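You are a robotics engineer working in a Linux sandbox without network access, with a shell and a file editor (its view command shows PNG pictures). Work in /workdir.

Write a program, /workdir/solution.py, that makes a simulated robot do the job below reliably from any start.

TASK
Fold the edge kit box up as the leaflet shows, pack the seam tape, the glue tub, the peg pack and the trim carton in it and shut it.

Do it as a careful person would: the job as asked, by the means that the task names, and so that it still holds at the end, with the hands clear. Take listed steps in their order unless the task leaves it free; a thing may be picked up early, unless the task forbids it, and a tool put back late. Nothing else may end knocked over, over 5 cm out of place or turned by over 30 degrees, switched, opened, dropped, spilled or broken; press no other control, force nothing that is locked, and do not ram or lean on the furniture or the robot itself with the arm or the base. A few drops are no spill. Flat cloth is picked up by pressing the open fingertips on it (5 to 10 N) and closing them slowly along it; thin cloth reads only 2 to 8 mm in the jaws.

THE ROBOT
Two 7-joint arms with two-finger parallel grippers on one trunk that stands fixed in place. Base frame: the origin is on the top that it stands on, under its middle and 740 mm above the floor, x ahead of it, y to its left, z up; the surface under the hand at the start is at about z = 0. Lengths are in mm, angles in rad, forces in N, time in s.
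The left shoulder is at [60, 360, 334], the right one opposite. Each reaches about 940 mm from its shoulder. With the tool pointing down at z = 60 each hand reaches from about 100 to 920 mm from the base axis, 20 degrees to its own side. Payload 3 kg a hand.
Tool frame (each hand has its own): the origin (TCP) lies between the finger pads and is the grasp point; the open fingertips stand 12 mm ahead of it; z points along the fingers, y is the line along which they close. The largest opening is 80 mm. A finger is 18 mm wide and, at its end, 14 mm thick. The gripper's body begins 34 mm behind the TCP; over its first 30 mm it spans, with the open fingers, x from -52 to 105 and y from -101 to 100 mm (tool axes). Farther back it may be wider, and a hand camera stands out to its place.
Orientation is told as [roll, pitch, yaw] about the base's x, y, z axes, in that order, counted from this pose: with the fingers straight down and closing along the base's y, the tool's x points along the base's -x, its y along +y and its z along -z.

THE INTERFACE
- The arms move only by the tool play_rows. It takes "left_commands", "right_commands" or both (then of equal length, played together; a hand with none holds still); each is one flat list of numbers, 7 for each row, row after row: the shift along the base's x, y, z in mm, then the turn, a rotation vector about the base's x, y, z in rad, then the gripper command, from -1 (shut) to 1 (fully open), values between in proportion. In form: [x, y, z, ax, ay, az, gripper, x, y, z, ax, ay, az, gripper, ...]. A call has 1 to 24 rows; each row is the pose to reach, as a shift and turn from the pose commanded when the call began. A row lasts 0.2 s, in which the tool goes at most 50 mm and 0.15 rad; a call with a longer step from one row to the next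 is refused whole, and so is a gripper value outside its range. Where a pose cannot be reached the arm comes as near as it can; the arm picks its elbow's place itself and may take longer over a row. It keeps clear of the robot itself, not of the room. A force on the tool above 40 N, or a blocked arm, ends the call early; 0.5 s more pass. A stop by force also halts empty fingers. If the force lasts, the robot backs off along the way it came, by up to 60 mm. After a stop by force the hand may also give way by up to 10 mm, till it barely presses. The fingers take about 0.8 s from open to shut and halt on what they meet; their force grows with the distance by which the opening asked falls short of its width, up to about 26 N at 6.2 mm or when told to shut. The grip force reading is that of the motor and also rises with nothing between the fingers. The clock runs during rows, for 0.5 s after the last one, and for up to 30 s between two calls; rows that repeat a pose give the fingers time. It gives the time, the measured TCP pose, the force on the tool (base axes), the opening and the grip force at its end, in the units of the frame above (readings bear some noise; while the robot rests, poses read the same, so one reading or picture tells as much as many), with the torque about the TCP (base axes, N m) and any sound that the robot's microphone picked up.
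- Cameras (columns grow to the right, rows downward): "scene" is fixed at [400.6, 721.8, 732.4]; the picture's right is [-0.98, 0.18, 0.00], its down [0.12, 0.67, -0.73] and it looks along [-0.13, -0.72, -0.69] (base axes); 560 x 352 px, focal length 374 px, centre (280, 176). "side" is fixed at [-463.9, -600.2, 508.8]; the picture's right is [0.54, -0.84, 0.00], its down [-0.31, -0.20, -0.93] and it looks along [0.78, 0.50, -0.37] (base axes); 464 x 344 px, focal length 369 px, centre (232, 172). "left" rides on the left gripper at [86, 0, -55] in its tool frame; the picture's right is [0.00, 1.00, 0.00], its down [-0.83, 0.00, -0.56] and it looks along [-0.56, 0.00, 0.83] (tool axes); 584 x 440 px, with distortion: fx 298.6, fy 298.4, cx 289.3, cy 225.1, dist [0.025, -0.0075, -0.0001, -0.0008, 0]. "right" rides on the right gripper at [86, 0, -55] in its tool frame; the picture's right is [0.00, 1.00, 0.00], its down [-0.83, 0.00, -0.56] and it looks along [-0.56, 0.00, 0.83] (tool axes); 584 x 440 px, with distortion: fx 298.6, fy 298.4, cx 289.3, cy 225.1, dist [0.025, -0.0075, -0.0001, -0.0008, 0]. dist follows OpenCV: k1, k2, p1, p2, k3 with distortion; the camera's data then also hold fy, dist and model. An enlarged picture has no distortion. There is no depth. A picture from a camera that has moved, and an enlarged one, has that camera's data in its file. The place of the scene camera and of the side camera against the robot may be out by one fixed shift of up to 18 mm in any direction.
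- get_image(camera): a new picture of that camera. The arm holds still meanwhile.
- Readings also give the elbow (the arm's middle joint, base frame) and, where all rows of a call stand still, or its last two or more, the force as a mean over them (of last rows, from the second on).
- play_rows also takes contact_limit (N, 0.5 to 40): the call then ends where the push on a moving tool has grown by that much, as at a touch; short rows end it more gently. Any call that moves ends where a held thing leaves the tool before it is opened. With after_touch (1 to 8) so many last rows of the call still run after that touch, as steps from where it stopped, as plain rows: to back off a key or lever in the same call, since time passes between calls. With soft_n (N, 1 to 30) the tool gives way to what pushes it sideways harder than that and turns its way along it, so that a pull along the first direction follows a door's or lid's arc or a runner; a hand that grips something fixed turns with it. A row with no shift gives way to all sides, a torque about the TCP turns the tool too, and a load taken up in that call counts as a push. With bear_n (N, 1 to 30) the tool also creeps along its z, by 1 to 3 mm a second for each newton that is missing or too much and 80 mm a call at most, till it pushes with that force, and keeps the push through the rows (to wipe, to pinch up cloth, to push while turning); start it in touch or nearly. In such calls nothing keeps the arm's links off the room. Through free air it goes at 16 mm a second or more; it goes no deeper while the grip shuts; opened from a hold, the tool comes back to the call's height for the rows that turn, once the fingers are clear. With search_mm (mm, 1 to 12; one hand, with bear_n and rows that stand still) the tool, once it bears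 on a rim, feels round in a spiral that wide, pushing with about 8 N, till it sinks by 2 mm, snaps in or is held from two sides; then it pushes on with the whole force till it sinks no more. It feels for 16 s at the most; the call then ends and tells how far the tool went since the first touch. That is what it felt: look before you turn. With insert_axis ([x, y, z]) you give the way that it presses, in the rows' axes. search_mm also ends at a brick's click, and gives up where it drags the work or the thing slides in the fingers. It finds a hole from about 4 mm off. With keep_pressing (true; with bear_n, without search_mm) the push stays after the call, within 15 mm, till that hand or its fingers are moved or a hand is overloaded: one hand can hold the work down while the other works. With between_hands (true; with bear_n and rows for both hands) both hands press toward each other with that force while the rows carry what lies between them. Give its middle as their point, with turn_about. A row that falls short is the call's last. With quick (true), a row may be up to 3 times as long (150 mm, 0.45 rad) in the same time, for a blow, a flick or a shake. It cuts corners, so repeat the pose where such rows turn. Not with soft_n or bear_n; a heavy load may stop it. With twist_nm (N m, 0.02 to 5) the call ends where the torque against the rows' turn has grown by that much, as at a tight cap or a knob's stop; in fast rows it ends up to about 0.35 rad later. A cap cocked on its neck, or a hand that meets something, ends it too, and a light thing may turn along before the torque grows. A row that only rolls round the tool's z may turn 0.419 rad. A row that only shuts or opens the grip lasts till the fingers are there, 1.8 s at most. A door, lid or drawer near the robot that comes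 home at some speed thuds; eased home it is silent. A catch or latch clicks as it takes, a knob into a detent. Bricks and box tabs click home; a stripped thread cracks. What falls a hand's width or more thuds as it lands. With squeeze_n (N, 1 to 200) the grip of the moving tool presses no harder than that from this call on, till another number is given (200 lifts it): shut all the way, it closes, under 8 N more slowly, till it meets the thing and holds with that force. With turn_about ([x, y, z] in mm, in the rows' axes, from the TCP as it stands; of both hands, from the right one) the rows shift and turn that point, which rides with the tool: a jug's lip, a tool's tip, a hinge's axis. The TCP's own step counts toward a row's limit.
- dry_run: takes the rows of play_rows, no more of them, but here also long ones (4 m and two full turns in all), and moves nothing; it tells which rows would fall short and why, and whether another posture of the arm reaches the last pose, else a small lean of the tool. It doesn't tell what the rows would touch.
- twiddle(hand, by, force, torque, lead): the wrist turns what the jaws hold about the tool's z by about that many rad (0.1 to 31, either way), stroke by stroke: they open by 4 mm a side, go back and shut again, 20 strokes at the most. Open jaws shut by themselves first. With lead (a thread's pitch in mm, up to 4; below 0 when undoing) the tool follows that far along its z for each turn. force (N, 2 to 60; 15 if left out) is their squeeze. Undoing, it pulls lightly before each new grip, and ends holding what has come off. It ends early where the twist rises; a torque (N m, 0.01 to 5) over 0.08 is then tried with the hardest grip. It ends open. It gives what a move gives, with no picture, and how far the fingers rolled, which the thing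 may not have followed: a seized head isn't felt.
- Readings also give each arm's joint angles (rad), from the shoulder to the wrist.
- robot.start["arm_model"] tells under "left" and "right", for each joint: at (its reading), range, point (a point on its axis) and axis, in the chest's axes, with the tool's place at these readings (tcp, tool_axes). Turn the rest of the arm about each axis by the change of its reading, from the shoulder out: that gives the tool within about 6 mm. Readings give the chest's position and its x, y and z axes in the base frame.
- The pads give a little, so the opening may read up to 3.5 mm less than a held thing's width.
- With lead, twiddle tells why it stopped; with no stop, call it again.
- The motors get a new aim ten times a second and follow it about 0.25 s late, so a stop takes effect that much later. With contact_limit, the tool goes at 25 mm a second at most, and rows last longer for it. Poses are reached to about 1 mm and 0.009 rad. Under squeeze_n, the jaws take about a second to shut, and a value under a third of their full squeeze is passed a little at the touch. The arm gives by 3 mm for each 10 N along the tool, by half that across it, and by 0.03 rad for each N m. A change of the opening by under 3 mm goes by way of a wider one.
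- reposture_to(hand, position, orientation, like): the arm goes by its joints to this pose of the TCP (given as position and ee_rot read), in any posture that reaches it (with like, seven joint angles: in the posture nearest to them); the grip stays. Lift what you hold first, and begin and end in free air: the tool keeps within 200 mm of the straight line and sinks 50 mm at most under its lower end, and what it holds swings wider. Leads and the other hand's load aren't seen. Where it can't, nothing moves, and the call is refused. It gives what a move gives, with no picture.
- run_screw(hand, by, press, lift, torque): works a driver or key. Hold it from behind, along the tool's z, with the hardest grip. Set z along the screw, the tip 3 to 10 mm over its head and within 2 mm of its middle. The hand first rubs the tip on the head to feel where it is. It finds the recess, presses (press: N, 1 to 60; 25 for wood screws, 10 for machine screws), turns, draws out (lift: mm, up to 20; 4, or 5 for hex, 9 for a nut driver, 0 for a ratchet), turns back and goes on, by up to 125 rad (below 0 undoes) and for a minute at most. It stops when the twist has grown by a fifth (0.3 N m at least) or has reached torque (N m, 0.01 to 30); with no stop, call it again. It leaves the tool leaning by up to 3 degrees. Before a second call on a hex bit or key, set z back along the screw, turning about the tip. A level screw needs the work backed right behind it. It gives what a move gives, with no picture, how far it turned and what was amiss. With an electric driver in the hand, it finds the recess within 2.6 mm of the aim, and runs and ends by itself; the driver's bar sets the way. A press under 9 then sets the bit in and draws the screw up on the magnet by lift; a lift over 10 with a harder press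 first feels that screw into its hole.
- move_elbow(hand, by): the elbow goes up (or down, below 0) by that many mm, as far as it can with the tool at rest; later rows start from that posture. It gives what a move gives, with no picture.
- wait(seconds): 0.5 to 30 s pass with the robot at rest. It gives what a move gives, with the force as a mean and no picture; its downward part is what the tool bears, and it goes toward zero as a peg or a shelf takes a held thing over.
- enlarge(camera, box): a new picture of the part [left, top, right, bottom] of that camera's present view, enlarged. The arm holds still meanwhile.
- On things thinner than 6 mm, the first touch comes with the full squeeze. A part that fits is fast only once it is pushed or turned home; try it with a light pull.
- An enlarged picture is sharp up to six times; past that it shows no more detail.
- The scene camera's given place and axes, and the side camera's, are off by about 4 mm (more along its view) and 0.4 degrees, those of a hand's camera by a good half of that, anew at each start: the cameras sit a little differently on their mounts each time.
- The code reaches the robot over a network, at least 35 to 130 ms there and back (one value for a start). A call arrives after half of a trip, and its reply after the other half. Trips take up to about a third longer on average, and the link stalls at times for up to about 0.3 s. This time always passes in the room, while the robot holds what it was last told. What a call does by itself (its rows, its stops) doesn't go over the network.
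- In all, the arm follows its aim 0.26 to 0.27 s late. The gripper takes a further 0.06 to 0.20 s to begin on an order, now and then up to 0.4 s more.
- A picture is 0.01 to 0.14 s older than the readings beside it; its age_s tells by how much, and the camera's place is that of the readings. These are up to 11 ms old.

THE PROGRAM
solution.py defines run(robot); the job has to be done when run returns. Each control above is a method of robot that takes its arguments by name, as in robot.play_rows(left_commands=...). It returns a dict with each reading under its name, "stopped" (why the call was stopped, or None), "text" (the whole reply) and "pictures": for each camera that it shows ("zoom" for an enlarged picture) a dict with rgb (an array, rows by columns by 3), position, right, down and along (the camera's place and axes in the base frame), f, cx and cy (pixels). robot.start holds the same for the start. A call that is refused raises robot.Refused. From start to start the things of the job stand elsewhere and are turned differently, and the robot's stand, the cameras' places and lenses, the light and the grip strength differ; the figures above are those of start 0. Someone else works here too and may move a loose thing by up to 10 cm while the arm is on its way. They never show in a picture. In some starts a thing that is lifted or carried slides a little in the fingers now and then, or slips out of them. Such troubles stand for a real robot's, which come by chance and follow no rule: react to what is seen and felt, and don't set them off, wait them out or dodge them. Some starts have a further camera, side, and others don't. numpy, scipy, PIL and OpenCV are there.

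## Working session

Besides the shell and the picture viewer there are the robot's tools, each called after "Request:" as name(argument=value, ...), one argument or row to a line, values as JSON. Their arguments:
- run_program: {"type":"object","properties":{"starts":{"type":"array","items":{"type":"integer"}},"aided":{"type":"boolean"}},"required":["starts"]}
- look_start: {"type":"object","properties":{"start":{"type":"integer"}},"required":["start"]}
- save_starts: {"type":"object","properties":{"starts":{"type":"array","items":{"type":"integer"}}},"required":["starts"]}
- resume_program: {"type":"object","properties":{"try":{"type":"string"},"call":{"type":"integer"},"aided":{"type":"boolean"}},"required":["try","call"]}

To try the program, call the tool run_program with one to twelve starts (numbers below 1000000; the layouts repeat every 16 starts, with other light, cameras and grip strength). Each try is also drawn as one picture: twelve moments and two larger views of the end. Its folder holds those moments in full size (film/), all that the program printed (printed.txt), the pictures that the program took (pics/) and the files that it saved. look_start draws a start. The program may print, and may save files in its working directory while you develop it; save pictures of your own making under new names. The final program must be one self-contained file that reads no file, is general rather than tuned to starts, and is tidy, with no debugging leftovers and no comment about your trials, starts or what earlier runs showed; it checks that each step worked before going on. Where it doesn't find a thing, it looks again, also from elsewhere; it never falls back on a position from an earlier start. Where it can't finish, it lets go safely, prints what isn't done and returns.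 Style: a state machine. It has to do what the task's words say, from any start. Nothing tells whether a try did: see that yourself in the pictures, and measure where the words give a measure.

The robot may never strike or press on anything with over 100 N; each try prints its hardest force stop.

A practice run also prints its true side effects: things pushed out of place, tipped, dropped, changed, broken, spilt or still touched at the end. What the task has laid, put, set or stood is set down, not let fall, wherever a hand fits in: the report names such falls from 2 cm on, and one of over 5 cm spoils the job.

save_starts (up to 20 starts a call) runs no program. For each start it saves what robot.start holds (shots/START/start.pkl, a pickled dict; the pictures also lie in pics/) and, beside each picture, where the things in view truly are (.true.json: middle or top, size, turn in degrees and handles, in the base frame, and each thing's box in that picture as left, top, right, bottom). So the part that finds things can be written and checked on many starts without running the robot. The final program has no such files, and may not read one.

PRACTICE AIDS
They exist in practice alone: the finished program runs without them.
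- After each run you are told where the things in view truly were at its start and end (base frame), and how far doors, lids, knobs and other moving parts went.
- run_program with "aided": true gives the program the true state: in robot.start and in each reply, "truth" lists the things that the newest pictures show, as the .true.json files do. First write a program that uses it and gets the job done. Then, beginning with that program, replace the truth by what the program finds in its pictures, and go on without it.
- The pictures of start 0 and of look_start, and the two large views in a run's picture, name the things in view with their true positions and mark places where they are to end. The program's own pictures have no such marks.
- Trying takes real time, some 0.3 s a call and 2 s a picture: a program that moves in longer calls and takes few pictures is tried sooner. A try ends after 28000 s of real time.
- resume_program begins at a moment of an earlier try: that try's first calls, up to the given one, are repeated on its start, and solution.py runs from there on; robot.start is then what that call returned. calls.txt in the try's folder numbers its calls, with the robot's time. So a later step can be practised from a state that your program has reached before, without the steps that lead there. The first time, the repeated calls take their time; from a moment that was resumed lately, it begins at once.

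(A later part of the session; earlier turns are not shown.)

```bash
cd /workdir && cat src/70_job* src/40_bench* src/30_motion*
```

```text
# ---------------------------------------------------------------- the state machine

TRIES = 6


class Job:
    """Runs the states in turn. A state acts, checks what it did and raises Trouble if that is not right."""

    def __init__(self, robot):
        self.arms = Arms(robot)
        self.bench = Bench(self.arms)
        self.folder, self.packer = folder, packer = Folder(self.arms, self.bench), Packer(self.arms, self.bench)
        self.states = {
            'find everything': self.bench.survey,
            'clear the table': packer.clear_table,
            'fold up the left side': partial(folder.fold_side, 'left'),
            'fold up the right side': partial(folder.fold_side, 'right'),
            'turn in the right front ear': partial(folder.fold_front_ear, 'right'),
            'turn in the left front ear': partial(folder.fold_front_ear, 'left'),
            'roll and lock the front wall': folder.fold_front,
            'turn in the back ears': folder.fold_back_ears,
            'crease the flap': folder.fold_flap,
            'crease the left wing': partial(folder.fold_wing, 'left'),
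            'crease the right wing': partial(folder.fold_wing, 'right'),
            'lift the lid': folder.lift_lid,
            'raise the back wall': folder.raise_back_wall,
            **{'pack the ' + item.name: partial(self.pack, item) for item in ITEMS},
            'shut the lid': folder.shut_lid,
        }
        self.state = next(iter(self.states))

    def pack(self, item):
        self.folder.bring(PACK_AT)
        self.packer.pack(item)

    def let_go(self):
        """Set down what is held, open the fingers and draw the hands back."""
        arms = self.arms
        with suppress(OutOfReach):
            self.packer.put_aside()
        for hand in HANDS:
            arms.sync(hand)
            if arms.aim[hand].opening == 0 and arms.width(hand) > 0.8:
                with suppress(OutOfReach):
                    arms.stay(hand, 3, min(80, arms.width(hand) + 20))
        for hand in HANDS:
            if arms.tip(hand)[2] < 170:
                clear = raised(arms.aim[hand], 12)
                with suppress(OutOfReach):
                    arms.roam({hand: [clear, kept_off(hand, backed_off(clear, 30), 0)]}, 8)
        arms.home()

    def recover(self):
        self.let_go()
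        if self.state == 'find everything':
            return
        if self.state.startswith(('clear', 'pack')):
            self.bench.find_items(self.bench.tour(), [item for item in ITEMS if item not in self.packer.packed])
        self.bench.look()

    def remaining(self):
        names = list(self.states)
        return names[names.index(self.state):]

    def run(self):
        failures = 0
        while self.state:
            try:
                if failures:
                    self.recover()
                self.states[self.state]()
            except Trouble as trouble:
                failures += 1
                print(f'Could not {self.state}: {trouble}.')
                if failures == TRIES:
                    return self.give_up()
            else:
                self.state, failures = next(iter(self.remaining()[1:]), None), 0
        print('The box is folded, packed and shut.')

    def give_up(self):
        try:
            self.let_go()
        except Trouble as trouble:
            print(f'Could not draw the hands back: {trouble}.')
        print('Not done: ' + ', '.join(self.remaining()) + '.')


def run(robot):
    Job(robot).run()
# ---------------------------------------------------------------- what the cameras have shown

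TRAY = {name: 90.0 for name in ('left side', 'right side', 'left front ear', 'right front ear',
                                'front wall', 'wall top', 'inner wall')}

# The robot's mast and the feet of its arms, as upright cylinders: x, y, radius and height.
ROBOT_FEET = ([(0, 0, 55, 80), (30, 0, 42, 122), (-75, 0, 42, 122), (-15, 0, 30, 200), (-45, 0, 32, 300), (-70, 0, 32, 400)]
              + [(x, y, *size) for y in (-360, 360) for x, *size in ((60, 78, 100), (60, 66, 400), (-15, 92, 100))])


def camera_over(x, y, z):
    """The pose in which the hand's camera looks straight down from that place."""
    return BASE.put((x, y, z), BASE.tool(0, CAMERA_TILT, 0), 80, CAMERA)


class Bench:
    """Looks at the table and keeps what is known of the box, the items and their surroundings."""

    def __init__(self, arms):
        self.arms = arms
        self.seats = {hand: np.zeros(6) for hand in HANDS}
        self.box, self.folds = None, {}
        self.hoped = {}         # the fold angles that the present step should leave
        self.settled = set()    # the folds that are done and no longer measured
        self.places, self.bare, self.leaflet, self.wall = {}, None, None, None
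        self.tours = 0

    def view(self, hand):
        return View(self.arms.call('get_image', camera=hand)['pictures'][hand], self.seats[hand])

    def views(self):
        return [self.view(hand) for hand in HANDS]

    def tour(self):
        """Pictures of the whole table, taken from other places each time."""
        dx, dy = ((0, 0), (30, -110), (-20, -50))[self.tours % 3]
        self.tours += 1
        self.arms.rise(320)
        stations = ((BASE.put((400, 150 + dy, 318), TOOL_DOWN, 80), BASE.put((400, -280 + dy, 318), TOOL_DOWN, 80)),
                    (camera_over(260 + dx, 20 + dy, 450), camera_over(260 + dx, -330 + 2 * dy, 450)),
                    (camera_over(260 + dx, 310, 420), camera_over(260 + dx, -30, 420)))
        views = []
        for left, right in stations:
            self.arms.travel(left=left, right=right)
            views += self.views()
        self.arms.home()
        return views + self.views()

    def survey(self):
        """Find the flat blank, by which the cameras are set right, and all that stands round it."""
        views = self.tour()
        fit = fit_box(views, *align_box(views, search_box(views, {}), {})[1:], seats=list(self.seats.values()))
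        if fit.matched < 500 or fit.share < 0.8:
            raise Trouble('the flat box is not found')
        self.box, self.bare = fit.box, bare_table(views, fit.box, {})
        self.leaflet = search_leaflet(self.bare)
        self.wall = TABLE.places()[self.bare.sum(1) > 40, 0, 0].max()
        self.find_items(views, ITEMS)
        spots = TABLE.draw(*(footprint(item, place) for item, place in self.places.items()))
        self.bare |= TABLE.grow(spots, 25)

    def find_items(self, views, items):
        for item in items:
            score, place = search_item(views, item)
            if score > 0.6:
                self.places[item] = place
            elif not self.is_boxed(item):
                raise Trouble(f'the {item.name} is not found')

    def is_boxed(self, item):
        return self.angle('front wall') > 80 and np.abs(self.box.local(self.places[item].o)).max() < 80

    def find_box(self, views):
        """Find the box again, with its folds as they were or as the last step should have left them."""
        before = {**dict.fromkeys(self.hoped, 0.0), **self.folds}
        guesses = [{**before, **self.hoped}] + [before] * bool(self.hoped)
        free = [name for name in before if name not in self.settled and not name.endswith('ear')]
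        for start in (lambda folds: self.box, lambda folds: search_box(views, folds)):
            _, box, folds = max((align_box(views, start(folds), folds, free) for folds in guesses), key=lambda a: a[0])
            fit = fit_box(views, box, folds, free)
            if fit.matched > 40 and fit.share > 0.7:
                self.box, self.folds, self.hoped = fit.box, fit.folds, {}
                return True
        return False

    def look(self):
        """Take the hands out of the way and see where and how the box stands."""
        self.arms.home()
        if not (self.find_box(self.views()) or self.find_box(self.tour())):
            raise Trouble('the box is not found')

    def glance(self):
        """See where the box stands without moving the hands."""
        if not self.find_box(self.views()):
            raise Trouble('the box is not where it was')

    def angle(self, name):
        return self.folds.get(name, 0.0)

    def expect(self, name, low, high):
        if not low <= self.angle(name) <= high:
            raise Trouble(f'the {name} stands at {self.angle(name):.0f} degrees')

    def clearance(self, pose):
        """How far a hand in that pose keeps off the leaflet, the wall behind the table and the robot's feet."""
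        points = pose.p + HAND_POINTS @ pose.R.T
        x, y, z = self.leaflet.local(points).T
        gaps = [np.maximum(np.abs(y) - 210, np.abs(x) - 96 * (1 - z / 265)) - 2, self.wall - points[:, 0] - 5]
        gaps += [np.maximum(np.linalg.norm(points[:, :2] - centre, axis=1) - radius, points[:, 2] - height)
                 for *centre, radius, height in ROBOT_FEET]
        return np.min(gaps)


# ---------------------------------------------------------------- motion

SHOULDER = {'left': np.array([60.0, 360.0]), 'right': np.array([60.0, -360.0])}
HOME = {'left': Pose(np.array([310.0, 170.0, 260.0]), BASE.tool(-90), 80),
        'right': Pose(np.array([310.0, -170.0, 260.0]), BASE.tool(90), 80)}
ASIDE = {'left': Pose(np.array([400.0, 430.0, 330.0]), BASE.tool(-60), 80),
         'right': Pose(np.array([370.0, -560.0, 330.0]), BASE.tool(30), 80)}
SHOULDER_HEIGHT = 334
NEAREST_WRIST = 290   # the wrist gets no nearer than this to its own shoulder
CLEAR_HEIGHT = 90     # with its TCP this high a hand passes over the walls
ROWS_PER_CALL = 24
FULL_SQUEEZE = 200


def wrist_yaw(hand, pose):
    """The tool's yaw, counted within the range that the wrist can turn through at that place."""
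    x, y = pose.p[:2] - SHOULDER[hand]
    return wrap(yaw_of(pose.R), math.degrees(math.atan2(y, x)) + (45 if hand == 'right' else -45))


def wrist_place(hand, pose):
    return backed_off(pose, 215).p - (*SHOULDER[hand], SHOULDER_HEIGHT)


def shoulder_room(hand, *poses):
    """By how much the wrist, in the worst of the poses, is farther from its shoulder than it has to be."""
    return min(np.linalg.norm(wrist_place(hand, pose)) for pose in poses) - NEAREST_WRIST


def kept_off(hand, pose, room):
    """The pose, moved straight away from the shoulder if the wrist has less room than that."""
    x, y, z = wrist_place(hand, pose)
    lack = math.sqrt(max(0.0, (NEAREST_WRIST + room) ** 2 - z * z)) / math.hypot(x, y) - 1
    return moved(pose, max(0.0, lack) * np.array([x, y, 0.0]))


def route(hand, start, goal):
    """The way from one pose to another that leads round the shoulder and turns the wrist round its free side."""
    def features(pose):
        yaw = wrist_yaw(hand, pose)
        return [*pose.p, *rotvec(pose.R @ BASE.tool(yaw).T), yaw, min(15.0, shoulder_room(hand, pose))]

    way = [kept_off(hand, Pose(f[:3], Rotation.from_rotvec(f[3:6]).as_matrix() @ BASE.tool(f[6])), f[7])
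           for f in np.linspace(features(start), features(goal), 7)[1:-1]]
    return [raised(pose, 0, goal.opening) for pose in way] + [goal]


def hand_gap(a, b):
    """How far two hands, taken as clusters of balls, keep off each other."""
    centres, radii = [pose.p + HAND_BALLS[:, :3] @ pose.R.T for pose in (a, b)], HAND_BALLS[:, 3]
    return (np.linalg.norm(centres[0][:, None] - centres[1], axis=2) - radii[:, None] - radii).min()


def same(a, b):
    return np.linalg.norm(a.p - b.p) < 3 and np.linalg.norm(a.R - b.R) < 0.03 and b.opening in (None, a.opening)


class Arms:
    """Plays paths of poses and keeps track of the pose that each hand was last told to take."""

    def __init__(self, robot):
        self.robot, self.reply = robot, robot.start
        self.aim = {hand: self.pose(hand) for hand in HANDS}

    def call(self, control, **arguments):
        try:
            return getattr(self.robot, control)(**arguments)
        except self.robot.Refused as refusal:
            raise Trouble(f'{control} was refused: {refusal}') from None

    def pose(self, hand):
        R = Rotation.from_euler('xyz', self.reply[hand + '_ee_rot']).as_matrix() @ TOOL_DOWN
        return Pose(np.array(self.reply[hand + '_position'], float), R, self.width(hand))

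    def tip(self, hand):
        pose = self.pose(hand)
        return pose.p + TIP * pose.R[:, 2]

    def width(self, hand):
        return self.reply[hand + '_grip_width']

    def force(self, hand):
        return np.array(self.reply.get(hand + '_mean force', self.reply[hand + '_force']), float)

    def sync(self, hand):
        self.aim[hand] = self.pose(hand)._replace(opening=self.aim[hand].opening)

    def keys(self, hand, path):
        """The present aim and the path, with the opening filled in where a pose leaves it as it is."""
        keys = [self.aim[hand]]
        for pose in path:
            keys.append(pose if pose.opening is not None else pose._replace(opening=keys[-1].opening))
        return keys

    def rows(self, hand, path, step, spin):
        """Poses along the path, at most `step` mm and `spin` degrees apart, and closer at both ends."""
        keys = self.keys(hand, path)
        legs = [(b.p - a.p, rotvec(b.R @ a.R.T)) for a, b in zip(keys, keys[1:])]
        spans = [max(np.linalg.norm(shift) / step, math.degrees(np.linalg.norm(twist)) / spin) for shift, twist in legs]
        spans = [span if span > 1e-6 else 1.0 for span in spans]
        ends, slowest = np.cumsum(spans), min(1.0, 5 / step)
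        rows, done, pace = [], 0.0, 0.0
        while done < ends[-1] - 1e-6:
            pace = min(1.0, pace + max(slowest, 0.34), max(slowest, 0.4 * (ends[-1] - done)))
            done = min(ends[-1], done + pace)
            k = int(np.searchsorted(ends, done - 1e-9))
            part = 1 - (ends[k] - done) / spans[k]
            R = Rotation.from_rotvec(part * legs[k][1]).as_matrix() @ keys[k].R
            rows.append(Pose(keys[k].p + part * legs[k][0], R, keys[k + 1].opening))
        return rows

    def commands(self, hand, rows):
        aim = self.aim[hand]
        return [float(value) for row in rows
                for value in (*(row.p - aim.p), *rotvec(row.R @ aim.R.T), np.clip(row.opening / 40 - 1, -1, 1))]

    def play(self, paths, step=35.0, spin=7.5, carrying=False, **options):
        """Follow a path with one hand or both. Tells whether a touch ended the move; other stops are trouble.

        Card that slides out from between the fingers matters only when the hand is carrying it.
        """
        paths = {hand: self.rows(hand, path, step, spin) for hand, path in paths.items()}
        length = max(map(len, paths.values()))
        for done in range(0, length, ROWS_PER_CALL):
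            numbers = range(done, min(length, done + ROWS_PER_CALL))
            batch = {hand: [rows[min(k, len(rows) - 1)] for k in numbers] for hand, rows in paths.items()}
            self.reply = self.call('play_rows', **options,
                                   **{hand + '_commands': self.commands(hand, rows) for hand, rows in batch.items()})
            stop, short = self.reply['stopped'], 'out of reach' in self.reply['text']
            for hand, rows in batch.items():
                self.aim[hand] = rows[-1]
                astray = np.linalg.norm(self.pose(hand).p - rows[-1].p) > 2.5 > np.linalg.norm(self.force(hand))
                if stop or short or astray or 'bear_n' in options:
                    self.sync(hand)
            if stop and 'as much as was asked' in stop:
                return True
            if short or stop and 'arm near the' in stop:
                raise OutOfReach('a pose is out of reach')
            if stop and (carrying or 'left the tool' not in stop):
                raise Trouble(stop)
            if stop:
                row = re.search(r'row (\d+)', stop)
                done += int(row.group(1)) - 1 if row else len(numbers)
                rest = {hand: rows[done:] or rows[-1:] for hand, rows in paths.items()}
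                return self.play(rest, step, spin, **options)
        return False

    def move(self, hand, *path, **options):
        return self.play({hand: path}, **options)

    def shift(self, hand, by, **options):
        return self.move(hand, moved(self.aim[hand], by), **options)

    def stay(self, hand, rows, opening=None, **options):
        self.move(hand, *[raised(self.aim[hand], 0, opening)] * rows, step=1, **options)

    def shut(self, hand):
        self.stay(hand, 1, 0, squeeze_n=FULL_SQUEEZE)

    def feel(self, hand, goal, force, step):
        """Go toward the goal. Tells whether something is in the way, which has to stop the hand twice at one place."""
        stops = []
        while self.move(hand, goal, contact_limit=force, step=step):
            stops.append(self.pose(hand).p)
            if len(stops) > 1 and np.linalg.norm(stops[-1] - stops[-2]) < 2.5:
                return True
        return False

    def settle(self, hand, pose, step):
        """Go to a pose in free air and take out what the arm misses it by."""
        self.move(hand, pose, step=step)
        for _ in range(2):
            if np.linalg.norm(self.pose(hand).p - pose.p) > 0.25:
                self.sync(hand)
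                self.move(hand, pose, step=2)

    def bear(self, hand, force, rows, **options):
        self.stay(hand, rows, bear_n=force, insert_axis=DOWN.tolist(), **options)

    def wait(self, seconds):
        self.reply = self.call('wait', seconds=seconds)

    def reaches(self, hand, path):
        reply = self.call('dry_run', **{hand + '_commands': self.commands(hand, self.keys(hand, path)[1:])})
        return f'{hand} hand would fall short' not in reply

    def roam(self, paths, step):
        """Follow paths through free air, unless the hands would meet on them."""
        ways = [self.rows(hand, paths.get(hand, [self.aim[hand]]), step, 7.5) for hand in HANDS]
        gaps = [hand_gap(*(way[min(k, len(way) - 1)] for way in ways)) for k in range(max(map(len, ways)))]
        if min(gaps) < min(3, gaps[0] - 2):
            raise OutOfReach('the hands would meet')
        if paths:
            self.play(paths, step)

    def rise(self, height, hands=HANDS):
        """Up, till the TCP is at least that high."""
        paths = {}
        for hand in hands:
            self.sync(hand)
            lack = height - self.aim[hand].p[2]
            if lack > 1:
                paths[hand] = [kept_off(hand, raised(self.aim[hand], lack * k / 3), 0) for k in (1, 2, 3)]
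        self.roam(paths, 20)

    def travel(self, **goals):
        goals = {hand: goal for hand, goal in goals.items() if not same(self.aim[hand], goal)}
        self.roam({hand: route(hand, self.aim[hand], goal) for hand, goal in goals.items()}, 35)

    def home(self, hands=HANDS):
        """The hands high over the work, with the elbows in their plain posture."""
        for group in [hands] + [[hand] for hand in hands] * 2:
            with suppress(OutOfReach):
                self.rise(120, group)
            with suppress(OutOfReach):
                self.travel(**{hand: HOME[hand] for hand in group if self.aim[hand].p[2] > CLEAR_HEIGHT})
        for hand in hands:
            joints = self.reply[hand + '_joint angles']
            if abs(joints[2]) > 0.05 or abs(joints[4]) > 0.08 or not same(self.aim[hand], HOME[hand]):
                if self.aim[hand].p[2] < CLEAR_HEIGHT:
                    raise OutOfReach(f'the {hand} hand does not get clear of the work')
                x, y = HOME[hand].p[:2] - SHOULDER[hand]
                bearing = SIDE[hand] * math.atan2(y, x)
                self.reply = self.call('reposture_to', hand=hand, position=HOME[hand].p.tolist(),
                                       orientation=[0.0, 0.0, SIDE[hand] * math.pi / 2],
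                                       like=[bearing, -0.3, 0.0, 2.6, 0.0, 0.8, bearing - math.pi / 2])
            self.sync(hand)
```

```bash
cd /workdir && cat src/10_geometry* src/20_vision*
```

```text
"""Fold the edge kit box, pack four things in it and shut it.

Lengths are in mm and angles in degrees. The box frame has its origin on the table under the middle of the
box's floor, with y toward the lid and z up.
"""
import math
import re
from collections import namedtuple
from contextlib import suppress
from functools import partial

import cv2
import numpy as np
from scipy.spatial.transform import Rotation


class Trouble(Exception):
    """A step did not work."""


class OutOfReach(Trouble):
    """An arm did not get to a pose."""


# ---------------------------------------------------------------- geometry

HANDS = ('left', 'right')
SIDE = {'left': -1, 'right': 1}
OTHER = {'left': 'right', 'right': 'left'}
TOOL_DOWN = np.diag([-1.0, 1.0, -1.0])
DOWN = np.array([0.0, 0.0, -1.0])
TIP = 12.0            # the fingertips stand this far ahead of the TCP
FINGER_HALF = 8.5     # half the width of a fingertip
FINGER_THICK = 12.3
KNUCKLE = 26.0        # how thick a finger is at its root
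FAR_EDGE = (-FINGER_HALF, 0.0, TIP)   # the fingertips' edge that faces away from the camera
CAMERA = np.array([86.0, 0.0, -55.0])
CAMERA_TILT = 34.0
HAND_POINTS = np.array([(x, y, z) for x in (-20, 20) for y in range(-102, 103, 34) for z in (-34, -100)]
                       + [(x, y, z) for x in (-31, 31) for y in (-55, 0, 55) for z in (-44, -100)]
                       + [(x, y, z) for x in (-52, 75, 105) for y in (-18, 18) for z in (-43, -80)]
                       + [(x, y, z) for x in (-38, 38) for y in (-38, 38) for z in (-120, -170, -220)], float)
HAND_BALLS = np.array([(0, y, -67, 34) for y in range(-72, 73, 24)] + [(x, 0, -62, 22) for x in (-32, 55, 86)]
                      + [(0, 0, z, 46) for z in range(-215, -120, 30)] + [(0, y, -8, 18) for y in (-45, 0, 45)], float)

Pose = namedtuple('Pose', 'p R opening', defaults=[None])


def cos(angle):
    return math.cos(math.radians(angle))


def sin(angle):
    return math.sin(math.radians(angle))


def heading(angle):
    return np.array([cos(angle), sin(angle)])


def wrap(angle, middle=0.0, period=360.0):
    return (angle - middle + period / 2) % period - period / 2 + middle


def turn(axis, angle):
    return cv2.Rodrigues(np.asarray(axis, float) * math.radians(angle))[0]


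def turn_z(angle):
    return turn((0, 0, 1), angle)


def rotvec(R):
    return Rotation.from_matrix(R).as_rotvec()


def yaw_of(R):
    return math.degrees(math.atan2(-R[1, 0], -R[0, 0]))


def moved(pose, shift, opening=None):
    return Pose(pose.p + shift, pose.R, pose.opening if opening is None else opening)


def raised(pose, height, opening=None):
    return moved(pose, -height * DOWN, opening)


def backed_off(pose, distance):
    return moved(pose, -distance * pose.R[:, 2])


class Frame:
    """A place and a heading on the table."""

    def __init__(self, x=0.0, y=0.0, yaw=0.0):
        self.o, self.yaw, self.Q = np.array([x, y, 0.0]), yaw, turn_z(yaw)

    def point(self, p):
        return np.asarray(p, float) @ self.Q.T + self.o

    def local(self, p):
        return (np.asarray(p, float) - self.o) @ self.Q

    def child(self, x, y, yaw=0.0):
        return Frame(*self.point((x, y, 0))[:2], self.yaw + yaw)

    def tool(self, yaw, lean=0.0, toward=0.0):
        """Fingers down, turned by yaw, with the wrist leaning toward the given heading."""
        return self.Q @ turn((-sin(toward), cos(toward), 0), lean) @ turn_z(yaw) @ TOOL_DOWN

    def put(self, p, R, opening=None, at=(0.0, 0.0, TIP)):
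        """The pose that brings the tool's point `at` to p."""
        return Pose(self.point(p) - R @ np.asarray(at, float), R, opening)


BASE = Frame()


def rectangle(x0, x1, y0, y1):
    return [(x0, y0), (x1, y0), (x1, y1), (x0, y1)]


def circle(radius):
    return [radius * heading(angle) for angle in range(0, 360, 10)]


def box_panels():
    """name: (parent, a point of the hinge, the outward direction, the outline in the flat blank)"""
    wing = [(81.5, 136.5), (96, 142.5), (107, 153.5), (116.5, 169), (122.9, 183), (122.9, 260.5), (81.5, 277)]
    panels = {
        'floor': (None, None, None, rectangle(-86.5, 86.5, -81.5, 81.5)),
        'front wall': ('floor', (0, -81.5), (0, -1), rectangle(-86.5, 86.5, -130.5, -81.5)),
        'wall top': ('front wall', (0, -130.5), (0, -1), rectangle(-84, 84, -137.4, -130.5)),
        'inner wall': ('wall top', (0, -137.4), (0, -1), [(-81, -184.3), (81, -184.3), (83.7, -137.4), (-83.7, -137.4)]),
        'back wall': ('floor', (0, 81.5), (0, 1), rectangle(-86.5, 86.5, 81.5, 130.5)),
        'lid': ('back wall', (0, 130.5), (0, 1), rectangle(-81.5, 81.5, 130.5, 283.4)),
        'flap': ('lid', (0, 283.4), (0, 1), [(-77, 283.4), (77, 283.4), (65.3, 323.8), (-65.3, 323.8)]),
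    }
    for side, s in (('left', -1), ('right', 1)):
        panels[side + ' tab'] = ('inner wall', (0, -184.3), (0, -1), rectangle(30 * s, 63 * s, -187.2, -184.3))
        panels[side + ' side'] = ('floor', (86.5 * s, 0), (s, 0), rectangle(86.5 * s, 135.5 * s, -78.5, 78.5))
        panels[side + ' wing'] = ('lid', (81.5 * s, 0), (s, 0), [(s * x, y) for x, y in wing])
        for end, t, tip in (('front', -1, 138), ('back', 1, 134.5)):
            ear = [(89.5, 78.5), (133.6, 78.5), (133.6, tip - 20), (123.6, tip), (89.5, tip)]
            panels[f'{side} {end} ear'] = (side + ' side', (0, 78.5 * t), (0, t), [(s * x, t * y) for x, y in ear])
    return panels


PANELS = box_panels()
CARD = 3.0


def panel_frames(folds):
    """Each panel's turn and shift in the box frame, for the given fold angles."""
    frames = {}
    for name, (parent, hinge, out, _) in PANELS.items():
        if parent is None:
            frames[name] = (np.eye(3), np.zeros(3))
        else:
            pivot, Q = np.array([*hinge, CARD / 2]), turn((out[1], -out[0], 0), folds.get(name, 0.0))
            R, t = frames[parent]
            frames[name] = (R @ Q, t + R @ (pivot - Q @ pivot))
    return frames


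def plates(box, folds):
    """The corners of every panel, on both its faces, in the base frame."""
    return [box.point(np.array([(x, y, z) for z in (0, CARD) for x, y in PANELS[name][3]]) @ R.T + t)
            for name, (R, t) in panel_frames(folds).items()]


def rim_samples(spacing=7.0):
    """Points along every panel's rim: the panel's number, the point and the rim's direction."""
    rows = []
    for k, (_, _, _, outline) in enumerate(PANELS.values()):
        corners = np.array(outline, float)
        for a, b in zip(corners, np.roll(corners, -1, axis=0)):
            length = np.linalg.norm(b - a)
            n = int(length / spacing)
            rows += [(k, *(a + (b - a) * (i + 1) / (n + 1)), z, *(b - a) / length, 0)
                     for i in range(n) for z in (0, CARD)]
    rows = np.array(rows)
    return rows[:, 0].astype(int), rows[:, 1:4], rows[:, 4:]


RIM_PANEL, RIM_POINT, RIM_WAY = rim_samples()


def rims(box, folds):
    """The rim samples and their directions in the base frame."""
    R, t = (np.array(part)[RIM_PANEL] for part in zip(*panel_frames(folds).values()))
    return box.point(np.einsum('nij,nj->ni', R, RIM_POINT) + t), np.einsum('nij,nj->ni', R, RIM_WAY) @ box.Q.T


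class Item(namedtuple('Item', 'name length width height hole colour berth slide')):
    """A thing to pack. It is set down at its berth in the box frame and then slid along x."""

    @property
    def round(self):
        return self.length == self.width

    def outline(self):
        if self.round:
            return circle(self.width / 2)
        return rectangle(-self.length / 2, self.length / 2, -self.width / 2, self.width / 2)


ITEMS = (Item('seam tape', 54, 54, 19, 32, (3, 14, 0.25), (15, 44), 32),
         Item('glue tub', 50, 50, 23, 0, (315, 30, 0.15), (-24, 46), 0),
         Item('peg pack', 80, 40, 22, 0, (174, 14, 0.2), (3, -24), -53),
         Item('trim carton', 70, 45, 20, 0, (43, 10, 0.56), (18, -25), 0))
LEAFLET = rectangle(-96, 96, -210, 210)


def footprint(item, place):
    return place.point([(x, y, 0) for x, y in item.outline()])


# ---------------------------------------------------------------- vision

TABLE_BALANCE = np.array([0.74, 1.0, 1.13], np.float32)   # red, green and blue of the table in neutral light
TABLE_COLOUR = (202, 10, 0.17)                            # hue, its spread and the least saturation
CARD_COLOUR = (38, 16, 0.24)


def sample(image, uv, outside=0.0):
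    """Bilinear look-up at the pixel places uv, an array of rows by columns by 2."""
    uv = (uv - 0.5).astype(np.float32)
    return cv2.remap(image, uv[..., 0], uv[..., 1], cv2.INTER_LINEAR, borderValue=(outside,) * 3)


class View:
    """A hand camera's picture. `seat` is that camera's mounting error: a shift in mm, then a turn in degrees."""

    def __init__(self, picture, seat):
        self.seat = seat
        self.origin = np.array(picture['position'], float)
        self.axes = Rotation.from_matrix([picture[k] for k in ('right', 'down', 'along')]).as_matrix()
        self.focal = np.array([picture['f'], picture.get('fy', picture['f'])])
        self.centre = np.array([picture['cx'], picture['cy']])
        self.dist = picture.get('dist', np.zeros(5))
        rgb = cv2.GaussianBlur(picture['rgb'].astype(np.float32), (0, 0), 0.7)
        self.hsv = cv2.cvtColor(rgb / 255, cv2.COLOR_RGB2HSV)
        bluish = rgb[self.coloured(203, 35, 0.08) > 0] + 1
        if len(bluish) > 10000:
            rgb *= TABLE_BALANCE / np.median(bluish / bluish[:, 1:2], 0)
            self.hsv = cv2.cvtColor(rgb / 255, cv2.COLOR_RGB2HSV)
        self.warmth = rgb[..., 0] - rgb[..., 2]
        self.tint = self.warmth / (rgb.sum(2) + 30)
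        self.table, self.card = self.coloured(*TABLE_COLOUR), self.coloured(*CARD_COLOUR)

    def coloured(self, hue, spread, saturation):
        near = np.abs(wrap(self.hsv[..., 0] - hue)) < spread
        return (near & (self.hsv[..., 1] > saturation) & (self.hsv[..., 2] > 0.07)).astype(np.float32)

    def evidence(self, item, boxed=False):
        """1 where the picture has the item's colour, -1 where it has that of something else, otherwise 0.

        In the box, what is bright and pale is an item's glare, and what is dark is the walls' shadow.
        """
        own, (_, saturation, value) = self.coloured(*item.colour), cv2.split(self.hsv)
        others = [self.coloured(*other.colour) for other in ITEMS if other != item]
        if boxed:
            own = own * (value > 0.16) + (value > 0.55) * (saturation < 0.3) * (1 - self.card)
            others += [self.card, value < 0.16]
        else:
            others += [self.table] + [self.card] * (abs(item.colour[0] - CARD_COLOUR[0]) > CARD_COLOUR[1])
        return np.where(own > 0, 1, -np.max(others, 0)).astype(np.float32)

    def project(self, points):
        q = ((points - self.origin) @ self.axes.T - self.seat[:3]) @ turn(self.seat[3:], 1.0)
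        x, y = (np.clip(q[..., k] / np.maximum(q[..., 2], 1.0), -1.6, 1.6) for k in (0, 1))
        k1, k2, p1, p2, k3 = self.dist
        r2 = x * x + y * y
        gain = 1 + r2 * (k1 + r2 * (k2 + r2 * k3))
        bent = (x * gain + 2 * p1 * x * y + p2 * (r2 + 2 * x * x), y * gain + p1 * (r2 + 2 * y * y) + 2 * p2 * x * y)
        return np.stack(bent, -1) * self.focal + self.centre

    def silhouette(self, bodies, zoom=1):
        """The mask of convex bodies, each given by its corners."""
        mask = np.zeros(np.multiply(self.table.shape, zoom), np.uint8)
        pixels = np.int32((self.project(np.vstack(bodies)) * zoom - 0.5) * 16)
        for corners in np.split(pixels, np.cumsum([len(body) for body in bodies])[:-1]):
            cv2.fillConvexPoly(mask, cv2.convexHull(corners), 1, shift=4)
        return mask

    def edges(self, box, folds, reach):
        """Seek the card's edge against the table within `reach` pixels of the box's expected outline.

        Gives the rim samples at which it is found, the normals there and the places found, and all rim samples
        at which it should show.
        """
        points, ways = rims(box, folds)
        uv = self.project(points)
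        along = self.project(points + ways) - uv
        normal = along[:, ::-1] * (1, -1) / (np.linalg.norm(along, axis=1, keepdims=True) + 1e-9)
        mask = self.silhouette(plates(box, folds), zoom=4)
        steps = np.array([-4, -2, -0.5, 0.5, 2, 4])
        covered = sample(mask, 4 * (uv[:, None] + steps[:, None] * normal[:, None]), 1) > 0
        ahead = ~covered[:, 3:].any(1) & covered[:, :3].all(1)
        behind = ~covered[:, :3].any(1) & covered[:, 3:].all(1)
        normal[behind] *= -1
        index = np.flatnonzero(ahead | behind)
        if not len(index):
            return index, normal[index], uv[index], index
        uv, normal = uv[index], normal[index]
        steps = np.arange(-reach - 3, reach + 3.1, 0.5)
        line = uv[:, None] + steps[:, None] * normal[:, None]
        warmth, tint = sample(self.warmth, line), sample(self.tint, line)
        table, card = sample(self.table, line), sample(self.card, line)
        drop = (warmth[:, 4:-8] - warmth[:, 8:-4]) * (card[:, :-12] > 0.5) * (tint[:, 12:] < -0.02)
        best, row = drop.argmax(1), np.arange(len(index))
        window = warmth[row[:, None], best[:, None] + np.arange(2, 11)]
        share = (window - window[:, -1:]) / np.maximum(window[:, :1] - window[:, -1:], 1e-3)
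        offset = steps[best + 2] + 0.5 * np.clip(share, 0, 1).sum(1) - 0.25
        found = drop[row, best] > 8
        in_sight = (table + card)[:, [2 * reach, 2 * reach + 12]].min(1) > 0.5
        return index[found], normal[found], (uv + offset[:, None] * normal)[found], index[found | in_sight]


class Grid:
    """A level grid onto which pictures are laid, and in which outlines are sought."""

    def __init__(self, low, high, cell):
        self.low, self.cell = np.array(low, float), cell
        self.shape = tuple(np.round((high - self.low) / cell).astype(int) + 1)

    def places(self, height=0.0):
        return np.dstack([np.stack(np.indices(self.shape), -1) * self.cell + self.low, np.full(self.shape, height)])

    def layers(self, views, pick, height=0.0):
        places = self.places(height)
        return np.array([sample(pick(view), view.project(places)) for view in views])

    def at(self, layer, point):
        return layer[tuple(np.clip(np.round((point[:2] - self.low) / self.cell), 0, np.subtract(self.shape, 1)).astype(int))]

    def draw(self, *outlines):
        mask = np.zeros(self.shape, np.uint8)
        for outline in outlines:
            cells = (np.asarray(outline)[:, :2] - self.low) / self.cell
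            cv2.fillConvexPoly(mask, cv2.convexHull(np.int32(np.round(cells[:, ::-1] * 16))), 1, shift=4)
        return mask

    def distances(self, mask):
        return cv2.distanceTransform(1 - mask, cv2.DIST_L2, 5) * self.cell

    def grow(self, mask, margin):
        return np.uint8(self.distances(mask) <= margin)

    def match(self, evidence, outlines, yaws, band, hole=0.0, flank=(0.0, 0.0)):
        """The score and place at which the outlines cover the most evidence and the band round them the least.

        A round hole in the middle and the strip that a shift by `flank` sweeps count for neither.
        """
        outlines = [np.asarray(outline)[:, :2] for outline in outlines]
        half = np.linalg.norm(np.vstack(outlines), axis=1).max() + band + np.linalg.norm(flank)
        half = np.full(2, math.ceil(half / self.cell) * self.cell)
        stamp, best = Grid(-half, half, self.cell), (-np.inf, None)
        for yaw in yaws:
            turned = [outline @ turn_z(yaw)[:2, :2].T for outline in outlines]
            top = stamp.draw(*turned) & (np.linalg.norm(stamp.places(), axis=2) >= hole / 2)
            whole = stamp.draw(*(np.vstack([outline, outline + flank]) for outline in turned))
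            ring = stamp.grow(whole, band) - whole
            score = cv2.filter2D(evidence, -1, np.float32(top / top.sum() - ring / ring.sum()),
                                 borderType=cv2.BORDER_CONSTANT)
            if score.max() > best[0]:
                peak = np.unravel_index(score.argmax(), score.shape)
                best = (float(score.max()), Frame(*(self.low + np.multiply(peak, self.cell)), yaw))
        return best


TABLE = Grid((-120, -860), (720, 660), 4.0)
Fit = namedtuple('Fit', 'box folds matched share')


def search_item(views, item):
    """How well the item shows anywhere on the table, and its rough place."""
    layers = TABLE.layers(views, lambda view: view.evidence(item), item.height)
    evidence = layers.sum(0) / (np.abs(layers).sum(0) + 0.3)
    return TABLE.match(evidence, [item.outline()], [0] if item.round else range(-90, 90, 10), 12, item.hole)


def fit_item(view, item, near, foot=0.0, reach=45.0):
    """How well the item shows about the given place, standing at the height `foot`, and its exact place."""
    grid = Grid(near.o[:2] - reach - 55, near.o[:2] + reach + 55, 1.0)
    evidence = grid.layers([view], lambda view: view.evidence(item, foot == CARD), foot + item.height)[0]
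    evidence += 0.3 * (1 - np.abs(evidence))
    flank = (view.origin - near.o)[:2] * item.height / (view.origin[2] - foot)
    score, place = grid.match(evidence, [item.outline()], [0] if item.round else range(-90, 90, 6), 6, item.hole, flank)
    if not item.round:
        score, place = grid.match(evidence, [item.outline()], place.yaw + np.arange(-4, 5), 6, item.hole, flank)
    return score, place


def bare_table(views, box, folds):
    """The mask of the table that is seen bare or lies under the box."""
    seen = np.uint8(TABLE.layers(views, lambda view: view.table).max(0) > 0.5)
    return seen | TABLE.grow(TABLE.draw(*plates(box, folds)), 12)


def search_leaflet(bare):
    """The place of the leaflet, a tall tent that stands on the table and faces the robot."""
    return TABLE.match(1 - 2 * np.float32(bare), [LEAFLET], range(-24, 25, 3), 30)[1]


def search_box(views, folds):
    """The rough place at which the box's footprint best covers the card that is seen."""
    evidence = np.clip(TABLE.layers(views, lambda view: view.card - 2 * view.table).sum(0), -1, 1)
    return TABLE.match(evidence, plates(BASE, folds), range(-90, 91, 5), 24)[1]


def align_box(views, box, folds, free=()):
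    """Move the box and its free folds, in ever smaller steps, till it covers the most card: cover, place, folds."""
    evidence = [view.card - view.table for view in views]

    def cover(x):
        bodies = plates(Frame(*x[:3]), {**folds, **dict(zip(free, x[3:]))})
        return sum(cv2.sumElems(layer * view.silhouette(bodies))[0] for view, layer in zip(views, evidence))

    x = np.array([*box.o[:2], box.yaw] + [folds.get(name, 0.0) for name in free])
    best = cover(x)
    for size in (12, 12, 6, 6, 3):
        for step in np.diag([size, size, size / 3] + [size / 2] * len(free)):
            for signed in (step, -step):
                for _ in range(5):
                    score = cover(x + signed)
                    if score < best + 10:
                        break
                    x, best = x + signed, score
    return best, Frame(*x[:3]), {**folds, **dict(zip(free, x[3:]))}


def fit_box(views, box, folds, free=(), seats=(), reaches=(10, 6, 4, 3, 3)):
    """Fit the box's place, the free fold angles and the given camera seats to the card's outline."""
    def unpack(x):
        for k, seat in enumerate(seats):
            seat[:] = x[3 + len(free) + 6 * k:][:6]
        return Frame(*x[:3]), {**folds, **dict(zip(free, x[3:]))}

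    def misses(x, seen):
        points = rims(*unpack(x))[0]
        return np.concatenate([((view.project(points[index]) - uv) * normal).sum(1)
                               for view, (index, normal, uv, _) in zip(views, seen)])

    prior = np.array([*box.o[:2], box.yaw] + [folds.get(name, 0.0) for name in free] + [0.0] * 6 * len(seats))
    spread = np.array([30, 30, 10] + [3] * len(free) + [1.5, 1.5, 3, 0.15, 0.15, 0.15] * len(seats))
    x = prior.copy()
    for reach in reaches:
        seen = [view.edges(*unpack(x), reach) for view in views]
        miss = misses(x, seen)
        slope = np.stack([(misses(x + step, seen) - miss) / 0.05 for step in 0.05 * np.eye(len(x))], 1)
        change = np.zeros(len(x))
        for scale in np.geomspace(reach, reach / 4, 5):
            weighted = slope.T / (1 + ((miss + slope @ change) / scale) ** 2)
            change = -np.linalg.solve(weighted @ slope + np.diag(spread ** -2.0),
                                      weighted @ miss + (x - prior) / spread ** 2)
        x += change
    matched = int((np.abs(misses(x, seen)) < 1.5).sum())
    return Fit(*unpack(x), matched, matched / max(1, sum(len(s[3]) for s in seen)))
```

```bash
cd /workdir && ls runs/071_start27 runs/071_start27/film; cat V.sh; W=170 ./V.sh 071 27 'shut the lid' | tail -50; cat dev.py
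```

```text
runs/071_start27:
calls.txt
film
film.png
joints.txt
log.txt
looks.pkl
pics
printed.txt
snaps.pkl
solution.py

runs/071_start27/film:
00_0s.png
01_34s.png
02_81s.png
03_122s.png
04_171s.png
05_268s.png
06_380s.png
07_588s.png
08_691s.png
09_810s.png
10_999s.png
11_1124s.png
#!/bin/bash
# ./V.sh RUN START 'from' 'to' : compact log
sed -n "/$3/,/${4:-=== END}/p" runs/$1_start$2/log.txt | grep -v "look:2\|hold_down:2\|lift_edge:\(8\|9\|12\|14\|17\)<\|dry \[\]" | sed -e 's/ F([-0-1]\{1,2\}\.[0-9],[-0-1]\{1,2\}\.[0-9],[-0-1]\{1,2\}\.[0-9])//g' -e 's/<[a-z_]*:[0-9]*//' -e 's/ t[0-9]* / /' -e 's/\.[0-9]\([,)]\)/\1/g' -e 's/ pic .*//' -e 's/ [LR]BE=90\/[0-9]*//g' | cut -c1-${W:-170}
=== shut the lid | call 548 real 1458
549 hold_side:4   R(87,-43,83) w36.5 |  (316,-57,-10)
550 hold_side:5   R(86,-44,24) w36.5 |  (315,-57,-10)
551 hold_side:6   R(86,-44,24) w2.6 |  (315,-57,-10)
552 raise_lid:15   L(-23,255,224) w60.4 |  (315,-57,-10)
553 raise_lid:16   L(-22,244,134) w60.4 |  (315,-58,-10)
554 raise_lid:17   L(-10,47,143) w60.4 | LID=24 (315,-58,-9)
555 shut_lid:19   L(-15,35,124) w49.5 | LID=35 BW=90 (315,-58,-9)
556 let_go:1   R(86,-44,24) w31.6 |  (315,-58,-9)
557 shut_lid:21   L(-15,35,124) w49.5 R(34,-130,106) w0.1 |  (315,-58,-9)
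558 shut_lid:22   L(-14,6,87) w49.5 | LID=64 (315,-59,-9)
559 shut_lid:24   R(34,-94,104) w0.1 |  (315,-59,-9)
560 shut_lid:25   R(34,-86,90) w0.1 | LID=66 FL=73 (315,-59,-9)
561 shut_lid:26   L(-9,98,33) w40.6 |  (315,-59,-9)
562 shut_lid:27   L(-9,91,33) F(1,2,0) w40.6 R(34,-85,90) w0.1 | FL=75 (315,-60,-9)
563 shut_lid:30   L(-8,91,33) w40.4 R(34,-77,57) w0.1 | FL=100 LID=76 (314,-60,-9)
564 shut_lid:31   L(-8,92,33) F(-0,2,-0) w40.4 R(34,-77,56) F(-2,-1,8) w0.1 |  (314,-61,-9)
565 shut_lid:32   L(-14,18,96) w40.4 R(34,-77,56) F(-2,-2,10) w0.1 | FL=95 LID=80 BW=86 (315,-61,-9)
566 shut_lid:33   L(-14,9,62) F(-3,3,17) w40.4 R(34,-77,56) F(-1,-2,8) w0.1 | LID=87 FL=94 BW=87 (315,-60,-9)
567 shut_lid:35   L(-14,8,62) F(-3,1,16) w40.4 R(32,-127,92) w0.1 | LID=86 BW=89 (315,-61,-9)
568 shut_lid:36 wait  L(-14,8,62) F(-2,1,16) w40.4 | FL=93 (315,-61,-9)
569 shut_lid:37   L(-15,9,71) w40.4 | LID=87 BW=87 FL=91 (315,-61,-9)
  FIT ok 0.2s (315,-60,-9) n178 0.91 err(-0,0,0) BW=87/87 LID=87/87
=== END state=None call 575 real 1565


# ================================================================ development logging (not part of the final program)
import pickle, time, sys, base64, zlib, traceback
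np.set_printoptions(precision=1, suppress=True, linewidth=220)
D_ = dict(n=0, t=0.0, known={}, things={}, t0=time.time(), box=None, job=None, pics=[], cpu=0.0, tilt=0, notes=[])
LOG_ = open('log.txt', 'w')
QLOG_ = open('joints.txt', 'w')
RENAME_ = {'lid flap': 'flap', 'left lid wing': 'left wing', 'right lid wing': 'right wing'}
RESUME_ = None
STOP_AT_ = None
PATCH_ = lambda job: None


def log(*a):
    print(*a, file=LOG_, flush=True)


def ab_(n):
    return 'LID' if n == 'lid' else 'FL' if n == 'flap' else ''.join(w[0] for w in n.split()).upper()


def v_(v, d=1):
    return '(' + ','.join(f'{x:.{d}f}' for x in v) + ')'


def fr_(f):
    return f'({f.o[0]:.1f},{f.o[1]:.1f},{f.yaw:.1f})'


def remember_(reply):
    truth = reply.get('truth') or []
    changed = {}
    for x in truth:
        if 'now' in x:
            n = RENAME_.get(x['name'][13:], x['name'][13:])
            if abs(D_['known'].get(n, 0) - x['now']) >= 1:
                changed[n] = x['now']
            D_['known'][n] = x['now']
        elif 'centre' in x:
            D_['things'][x['name']] = x
    b = [x for x in truth if x['name'] == 'edge kit box']
    if b:
        box = Frame(*b[0]['centre'][:2], b[0]['yaw'])
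        D_['tilt'] = b[0]['tilt']
        C = {'right side': (111, 0), 'left side': (-111, 0), 'front wall': (0, -106), 'back wall': (0, 106), 'lid': (0, 207),
             'wall top': (0, -134), 'flap': (0, 303.4)}
        T = panel_frames(D_['known'])
        a, w = [(0, 0)], [b[0]['centre'][:2]]
        for x in truth:
            n = RENAME_.get(x['name'][13:], x['name'][13:])
            if n in C and (n not in ('lid', 'flap') or any(y['name'].endswith('back wall') for y in truth)):
                a.append((T[n][0] @ [*C[n], 1.5] + T[n][1])[:2]); w.append(x['centre'][:2])
        if len(a) > 3:
            a, w = np.array(a, float), np.array(w, float)
            a0, w0 = a - a.mean(0), w - w.mean(0)
            yaw = math.degrees(math.atan2((a0[:, 0] * w0[:, 1] - a0[:, 1] * w0[:, 0]).sum(), (a0 * w0).sum()))
            box = Frame(*(w.mean(0) - turn_z(yaw)[:2, :2] @ a.mean(0)), yaw)
        D_['box'] = box
    return changed


HB_ = {'body': ((0, 0, -67), (20, 102, 33)), 'mid': ((0, 0, -72), (31, 55, 28)), 'small': ((-40, 0, -61), (12, 18, 19)),
       'cam': ((90, 0, -62), (15, 18, 18)), 'brk': ((50, 0, -76), (30, 8, 12))}


def hand_sdf_(P, pose):
    L = (P - pose.p) @ pose.R
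    o = {}
    for n, (c, h) in HB_.items():
        q = np.abs(L - c) - h
        o[n] = (np.linalg.norm(np.maximum(q, 0), axis=1) + np.minimum(q.max(1), 0)).min()
    o['wrist'] = (np.linalg.norm(L - np.c_[np.zeros((len(L), 2)), np.clip(L[:, 2], -225, -135)], axis=1) - 46).min()
    n = min(o, key=o.get)
    return o[n], n


def hp_():
    o = []
    for c, h in HB_.values():
        G = np.array(np.meshgrid(*[np.linspace(-v, v, max(2, int(v / 6) + 1)) for v in h])).reshape(3, -1).T
        o.append(G[(np.abs(np.abs(G) - h) < 1e-6).sum(1) >= 2] + c)
    o.append([(46 * math.cos(a), 46 * math.sin(a), z) for a in np.arange(0, 6.28, 0.4) for z in range(-260, -100, 25)])
    return np.vstack(o)


HP_ = hp_()


def where_():
    f, names = sys._getframe(2), []
    while f:
        c = f.f_code
        s = f.f_locals.get('self')
        if isinstance(s, (Folder, Packer, Bench, Job)) and c.co_name not in ('run',) and not c.co_name.endswith('_'):
            names.append(f'{c.co_name}:{f.f_lineno - c.co_firstlineno}')
        f = f.f_back
    return '<'.join(names[:2])


plain_call_ = Arms.call


def call_(self, control, **arguments):
    at = where_()
    try:
        reply = plain_call_(self, control, **arguments)
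    except Trouble as e:
        log(D_['n'], at, 'REFUSED', str(e)[:300])
        raise
    D_['n'] += 1
    D_['t'] = reply.get('clock', D_['t'])
    changed = remember_(reply)
    angles = ' '.join(f'{ab_(k)}={v:.0f}' for k, v in changed.items())
    if control == 'dry_run':
        log(D_['n'], at, 'dry', [(k, str(v)[:160]) for k, v in reply.items() if 'short' in k])
    elif control == 'get_image':
        D_['pics'].append((D_['n'], arguments['camera']))
        if angles:
            log(D_['n'], at, 'img |', angles)
    else:
        X = D_['box'] or (D_['job'].bench.box if D_['job'] else None) or BASE
        in_base = 'lower' in at and 'pack' not in at or any(w in at for w in ('take', 'park', 'fetch', 'tour', 'set_down', 'withdraw'))
        F = BASE if in_base else X
        s, poses = '', {}
        for h in HANDS:
            R = Rotation.from_euler('xyz', reply[h + '_ee_rot']).as_matrix() @ TOOL_DOWN
            poses[h] = Pose(np.array(reply[h + '_position'], float), R)
            force = np.array(reply.get(h + '_mean force', reply[h + '_force']), float)
            if h + '_commands' in arguments or arguments.get('hand') == h or np.linalg.norm(force) > 1.8:
                s += f' {h[0].upper()}{v_(F.local(poses[h].p + 12 * R[:, 2]))}'
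                s += f' F{v_(force @ F.Q)}' if np.linalg.norm(force) > 1.0 else ''
                s += f' w{reply[h + "_grip_width"]:.1f}'
        for h, o in (HANDS, HANDS[::-1]):
            d, n = hand_sdf_(HP_ @ poses[o].R.T + poses[o].p, poses[h])
            if d < 10:
                s += f' !{h}.{n}-hand {d:.0f}'
        text, stop = reply['text'], reply['stopped']
        print(D_['n'], at or '-', *reply['left_joint angles'], *reply['right_joint angles'], file=QLOG_, flush=True)
        for h in HANDS:
            q = np.array(reply[h + '_joint angles'])
            lo, hi = np.array(self.robot.start['arm_model'][h]['range']).T if 'arm_model' in self.robot.start else (-9, 9)
            if (np.minimum(q - lo, hi - q) < 0.03).any() or 'out of reach' in text:
                s += f' q{h[0]}' + v_(q, 2)
        notes = [m for m in re.findall(r'heard: [^\n]*|row \d+: the [^\n]{0,80}|leant on[^\n]{0,60}', text)]
        if stop:
            notes.append('touch' if 'as much as was asked' in stop else 'STOP ' + stop[:150])
        b = D_['box']
        log(D_['n'], f't{D_["t"]:.0f}', at, control if control != 'play_rows' else '', s, '|', angles,
            (fr_(b) + (f' tilt{D_["tilt"]}' if D_['tilt'] else '')) if b and not in_base else '', *notes)
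    return reply


Arms.call = call_
plain_find_ = Bench.find_box
plain_fit_ = fit_box


def fit_box(*a, **k):
    D_['fit'] = plain_fit_(*a, **k)
    return D_['fit']


def compare_(bench, tag):
    T, f = D_['box'], D_['fit']
    s = f'  FIT {tag} {fr_(f.box)} n{f.matched} {f.share:.2f}'
    if T:
        s += f' err{v_([*T.local(f.box.o)[:2], f.box.yaw - T.yaw])}'
    s += ' ' + ' '.join(f'{ab_(k)}={v:.0f}/{D_["known"].get(k, 0):.0f}' for k, v in f.folds.items() if k not in bench.settled)
    log(s)


def find_box_(self, views):
    before = dict(box=(*self.box.o[:2], self.box.yaw), folds=dict(self.folds), hoped=dict(self.hoped), locked=set(self.settled),
                  seats={h: s.copy() for h, s in self.seats.items()}, pics=D_['pics'][-len(views):], known=dict(D_['known']),
                  true=D_['box'] and (*D_['box'].o[:2], D_['box'].yaw), at=where_())
    t = time.process_time()
    ok = plain_find_(self, views)
    compare_(self, f'{"ok" if ok else "FAILED"} {time.process_time() - t:.1f}s')
    D_.setdefault('looks', []).append(before)
    pickle.dump(D_['looks'], open('looks.pkl', 'wb'))
    return ok


Bench.find_box = find_box_
plain_fit_item_ = fit_item


def fit_item(view, item, near, foot=0.0, **k):
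    score, place = plain_fit_item_(view, item, near, foot, **k)
    x = D_['things'].get(item.name)
    s = f'  SPOT {item.name} {score:.2f} {fr_(place)} moved{v_((place.o - near.o)[:2])}'
    if x:
        s += f' err{v_(place.o[:2] - x["centre"][:2])} {0 if item.round else wrap(place.yaw - x["yaw"], 0, 180):.0f} z{x["foot_top_z"]} tilt{x["tilt"]}'
    if foot:
        s += f' inbox{v_(D_["job"].bench.box.local(place.o)[:2])}'
    log(s, 'pic', D_['pics'][-1:])
    return score, place


def snapshot_(job):
    b, p = job.bench, job.packer
    fr = lambda f: f and (*map(float, f.o[:2]), float(f.yaw))
    return dict(n=D_['n'], t=D_['t'], state=job.state, box=fr(b.box), folds={k: float(v) for k, v in b.folds.items()},
                hoped={k: float(v) for k, v in b.hoped.items()},
                locked=sorted(b.settled), places={i.name: fr(f) for i, f in b.places.items()},
                bare=None if b.bare is None else np.packbits(b.bare).tobytes(), leaflet=fr(b.leaflet),
                wall=b.wall and float(b.wall), seats={h: s.tolist() for h, s in b.seats.items()},
                packed=[i.name for i in p.packed], known=dict(D_['known']), tours=b.tours)


def restore_(job, s):
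    b, p, I = job.bench, job.packer, {i.name: i for i in ITEMS}
    job.state, b.box, b.folds, b.hoped, b.settled = s['state'], Frame(*s['box']), s['folds'], s['hoped'], set(s['locked'])
    b.places = {I[n]: Frame(*f) for n, f in s['places'].items()}
    b.bare = np.unpackbits(np.frombuffer(s['bare'], np.uint8))[:TABLE.shape[0] * TABLE.shape[1]].reshape(TABLE.shape).copy()
    b.leaflet, b.wall, b.tours = Frame(*s['leaflet']), s['wall'], s['tours']
    b.seats = {h: np.array(v) for h, v in s['seats'].items()}
    p.packed = {I[n] for n in s["packed"]}
    D_['known'].update(s['known'])
    D_['n'] += s['n']
    PATCH_(job)


class Quit_(Exception):
    pass


def run(robot):
    if RESUME_:
        robot.start = {**robot.start, **robot.wait(seconds=0.5)}
        D_['n'] += 1
    job = D_['job'] = Job(robot)
    remember_(robot.start)
    if RESUME_:
        restore_(job, pickle.loads(zlib.decompress(base64.b64decode(RESUME_))))
    snaps = []

    def wrapped(name, state):
        def step_():
            if name == STOP_AT_:
                raise Quit_
            snaps.append(snapshot_(job))
            pickle.dump(snaps, open('snaps.pkl', 'wb'))
            log(f'=== {name} | call {D_["n"]} t{D_["t"]:.0f} real {time.time() - D_["t0"]:.0f}')
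            try:
                state()
            except Trouble as e:
                log(f'*** TROUBLE in {name}: {e}')
                raise
            if name == 'find everything':
                compare_(job.bench, 'survey')
                log('  leaflet', fr_(job.bench.leaflet), 'wall', job.bench.wall, *[f'{i.name}{fr_(f)}' for i, f in job.bench.places.items()])
        return step_

    job.states = {name: wrapped(name, state) for name, state in job.states.items()}
    plain_recover = job.recover

    def recover_():
        try:
            plain_recover()
        except Trouble as e:
            log(f'*** TROUBLE in recovery: {e}')
            raise

    job.recover = recover_
    try:
        job.run()
    except Quit_:
        pass
    except Exception:
        log('*** CRASH', traceback.format_exc())
        print(traceback.format_exc()[-600:])
    log(f'=== END state={job.state} call {D_["n"]} t{D_["t"]:.0f} real {time.time() - D_["t0"]:.0f}')
```

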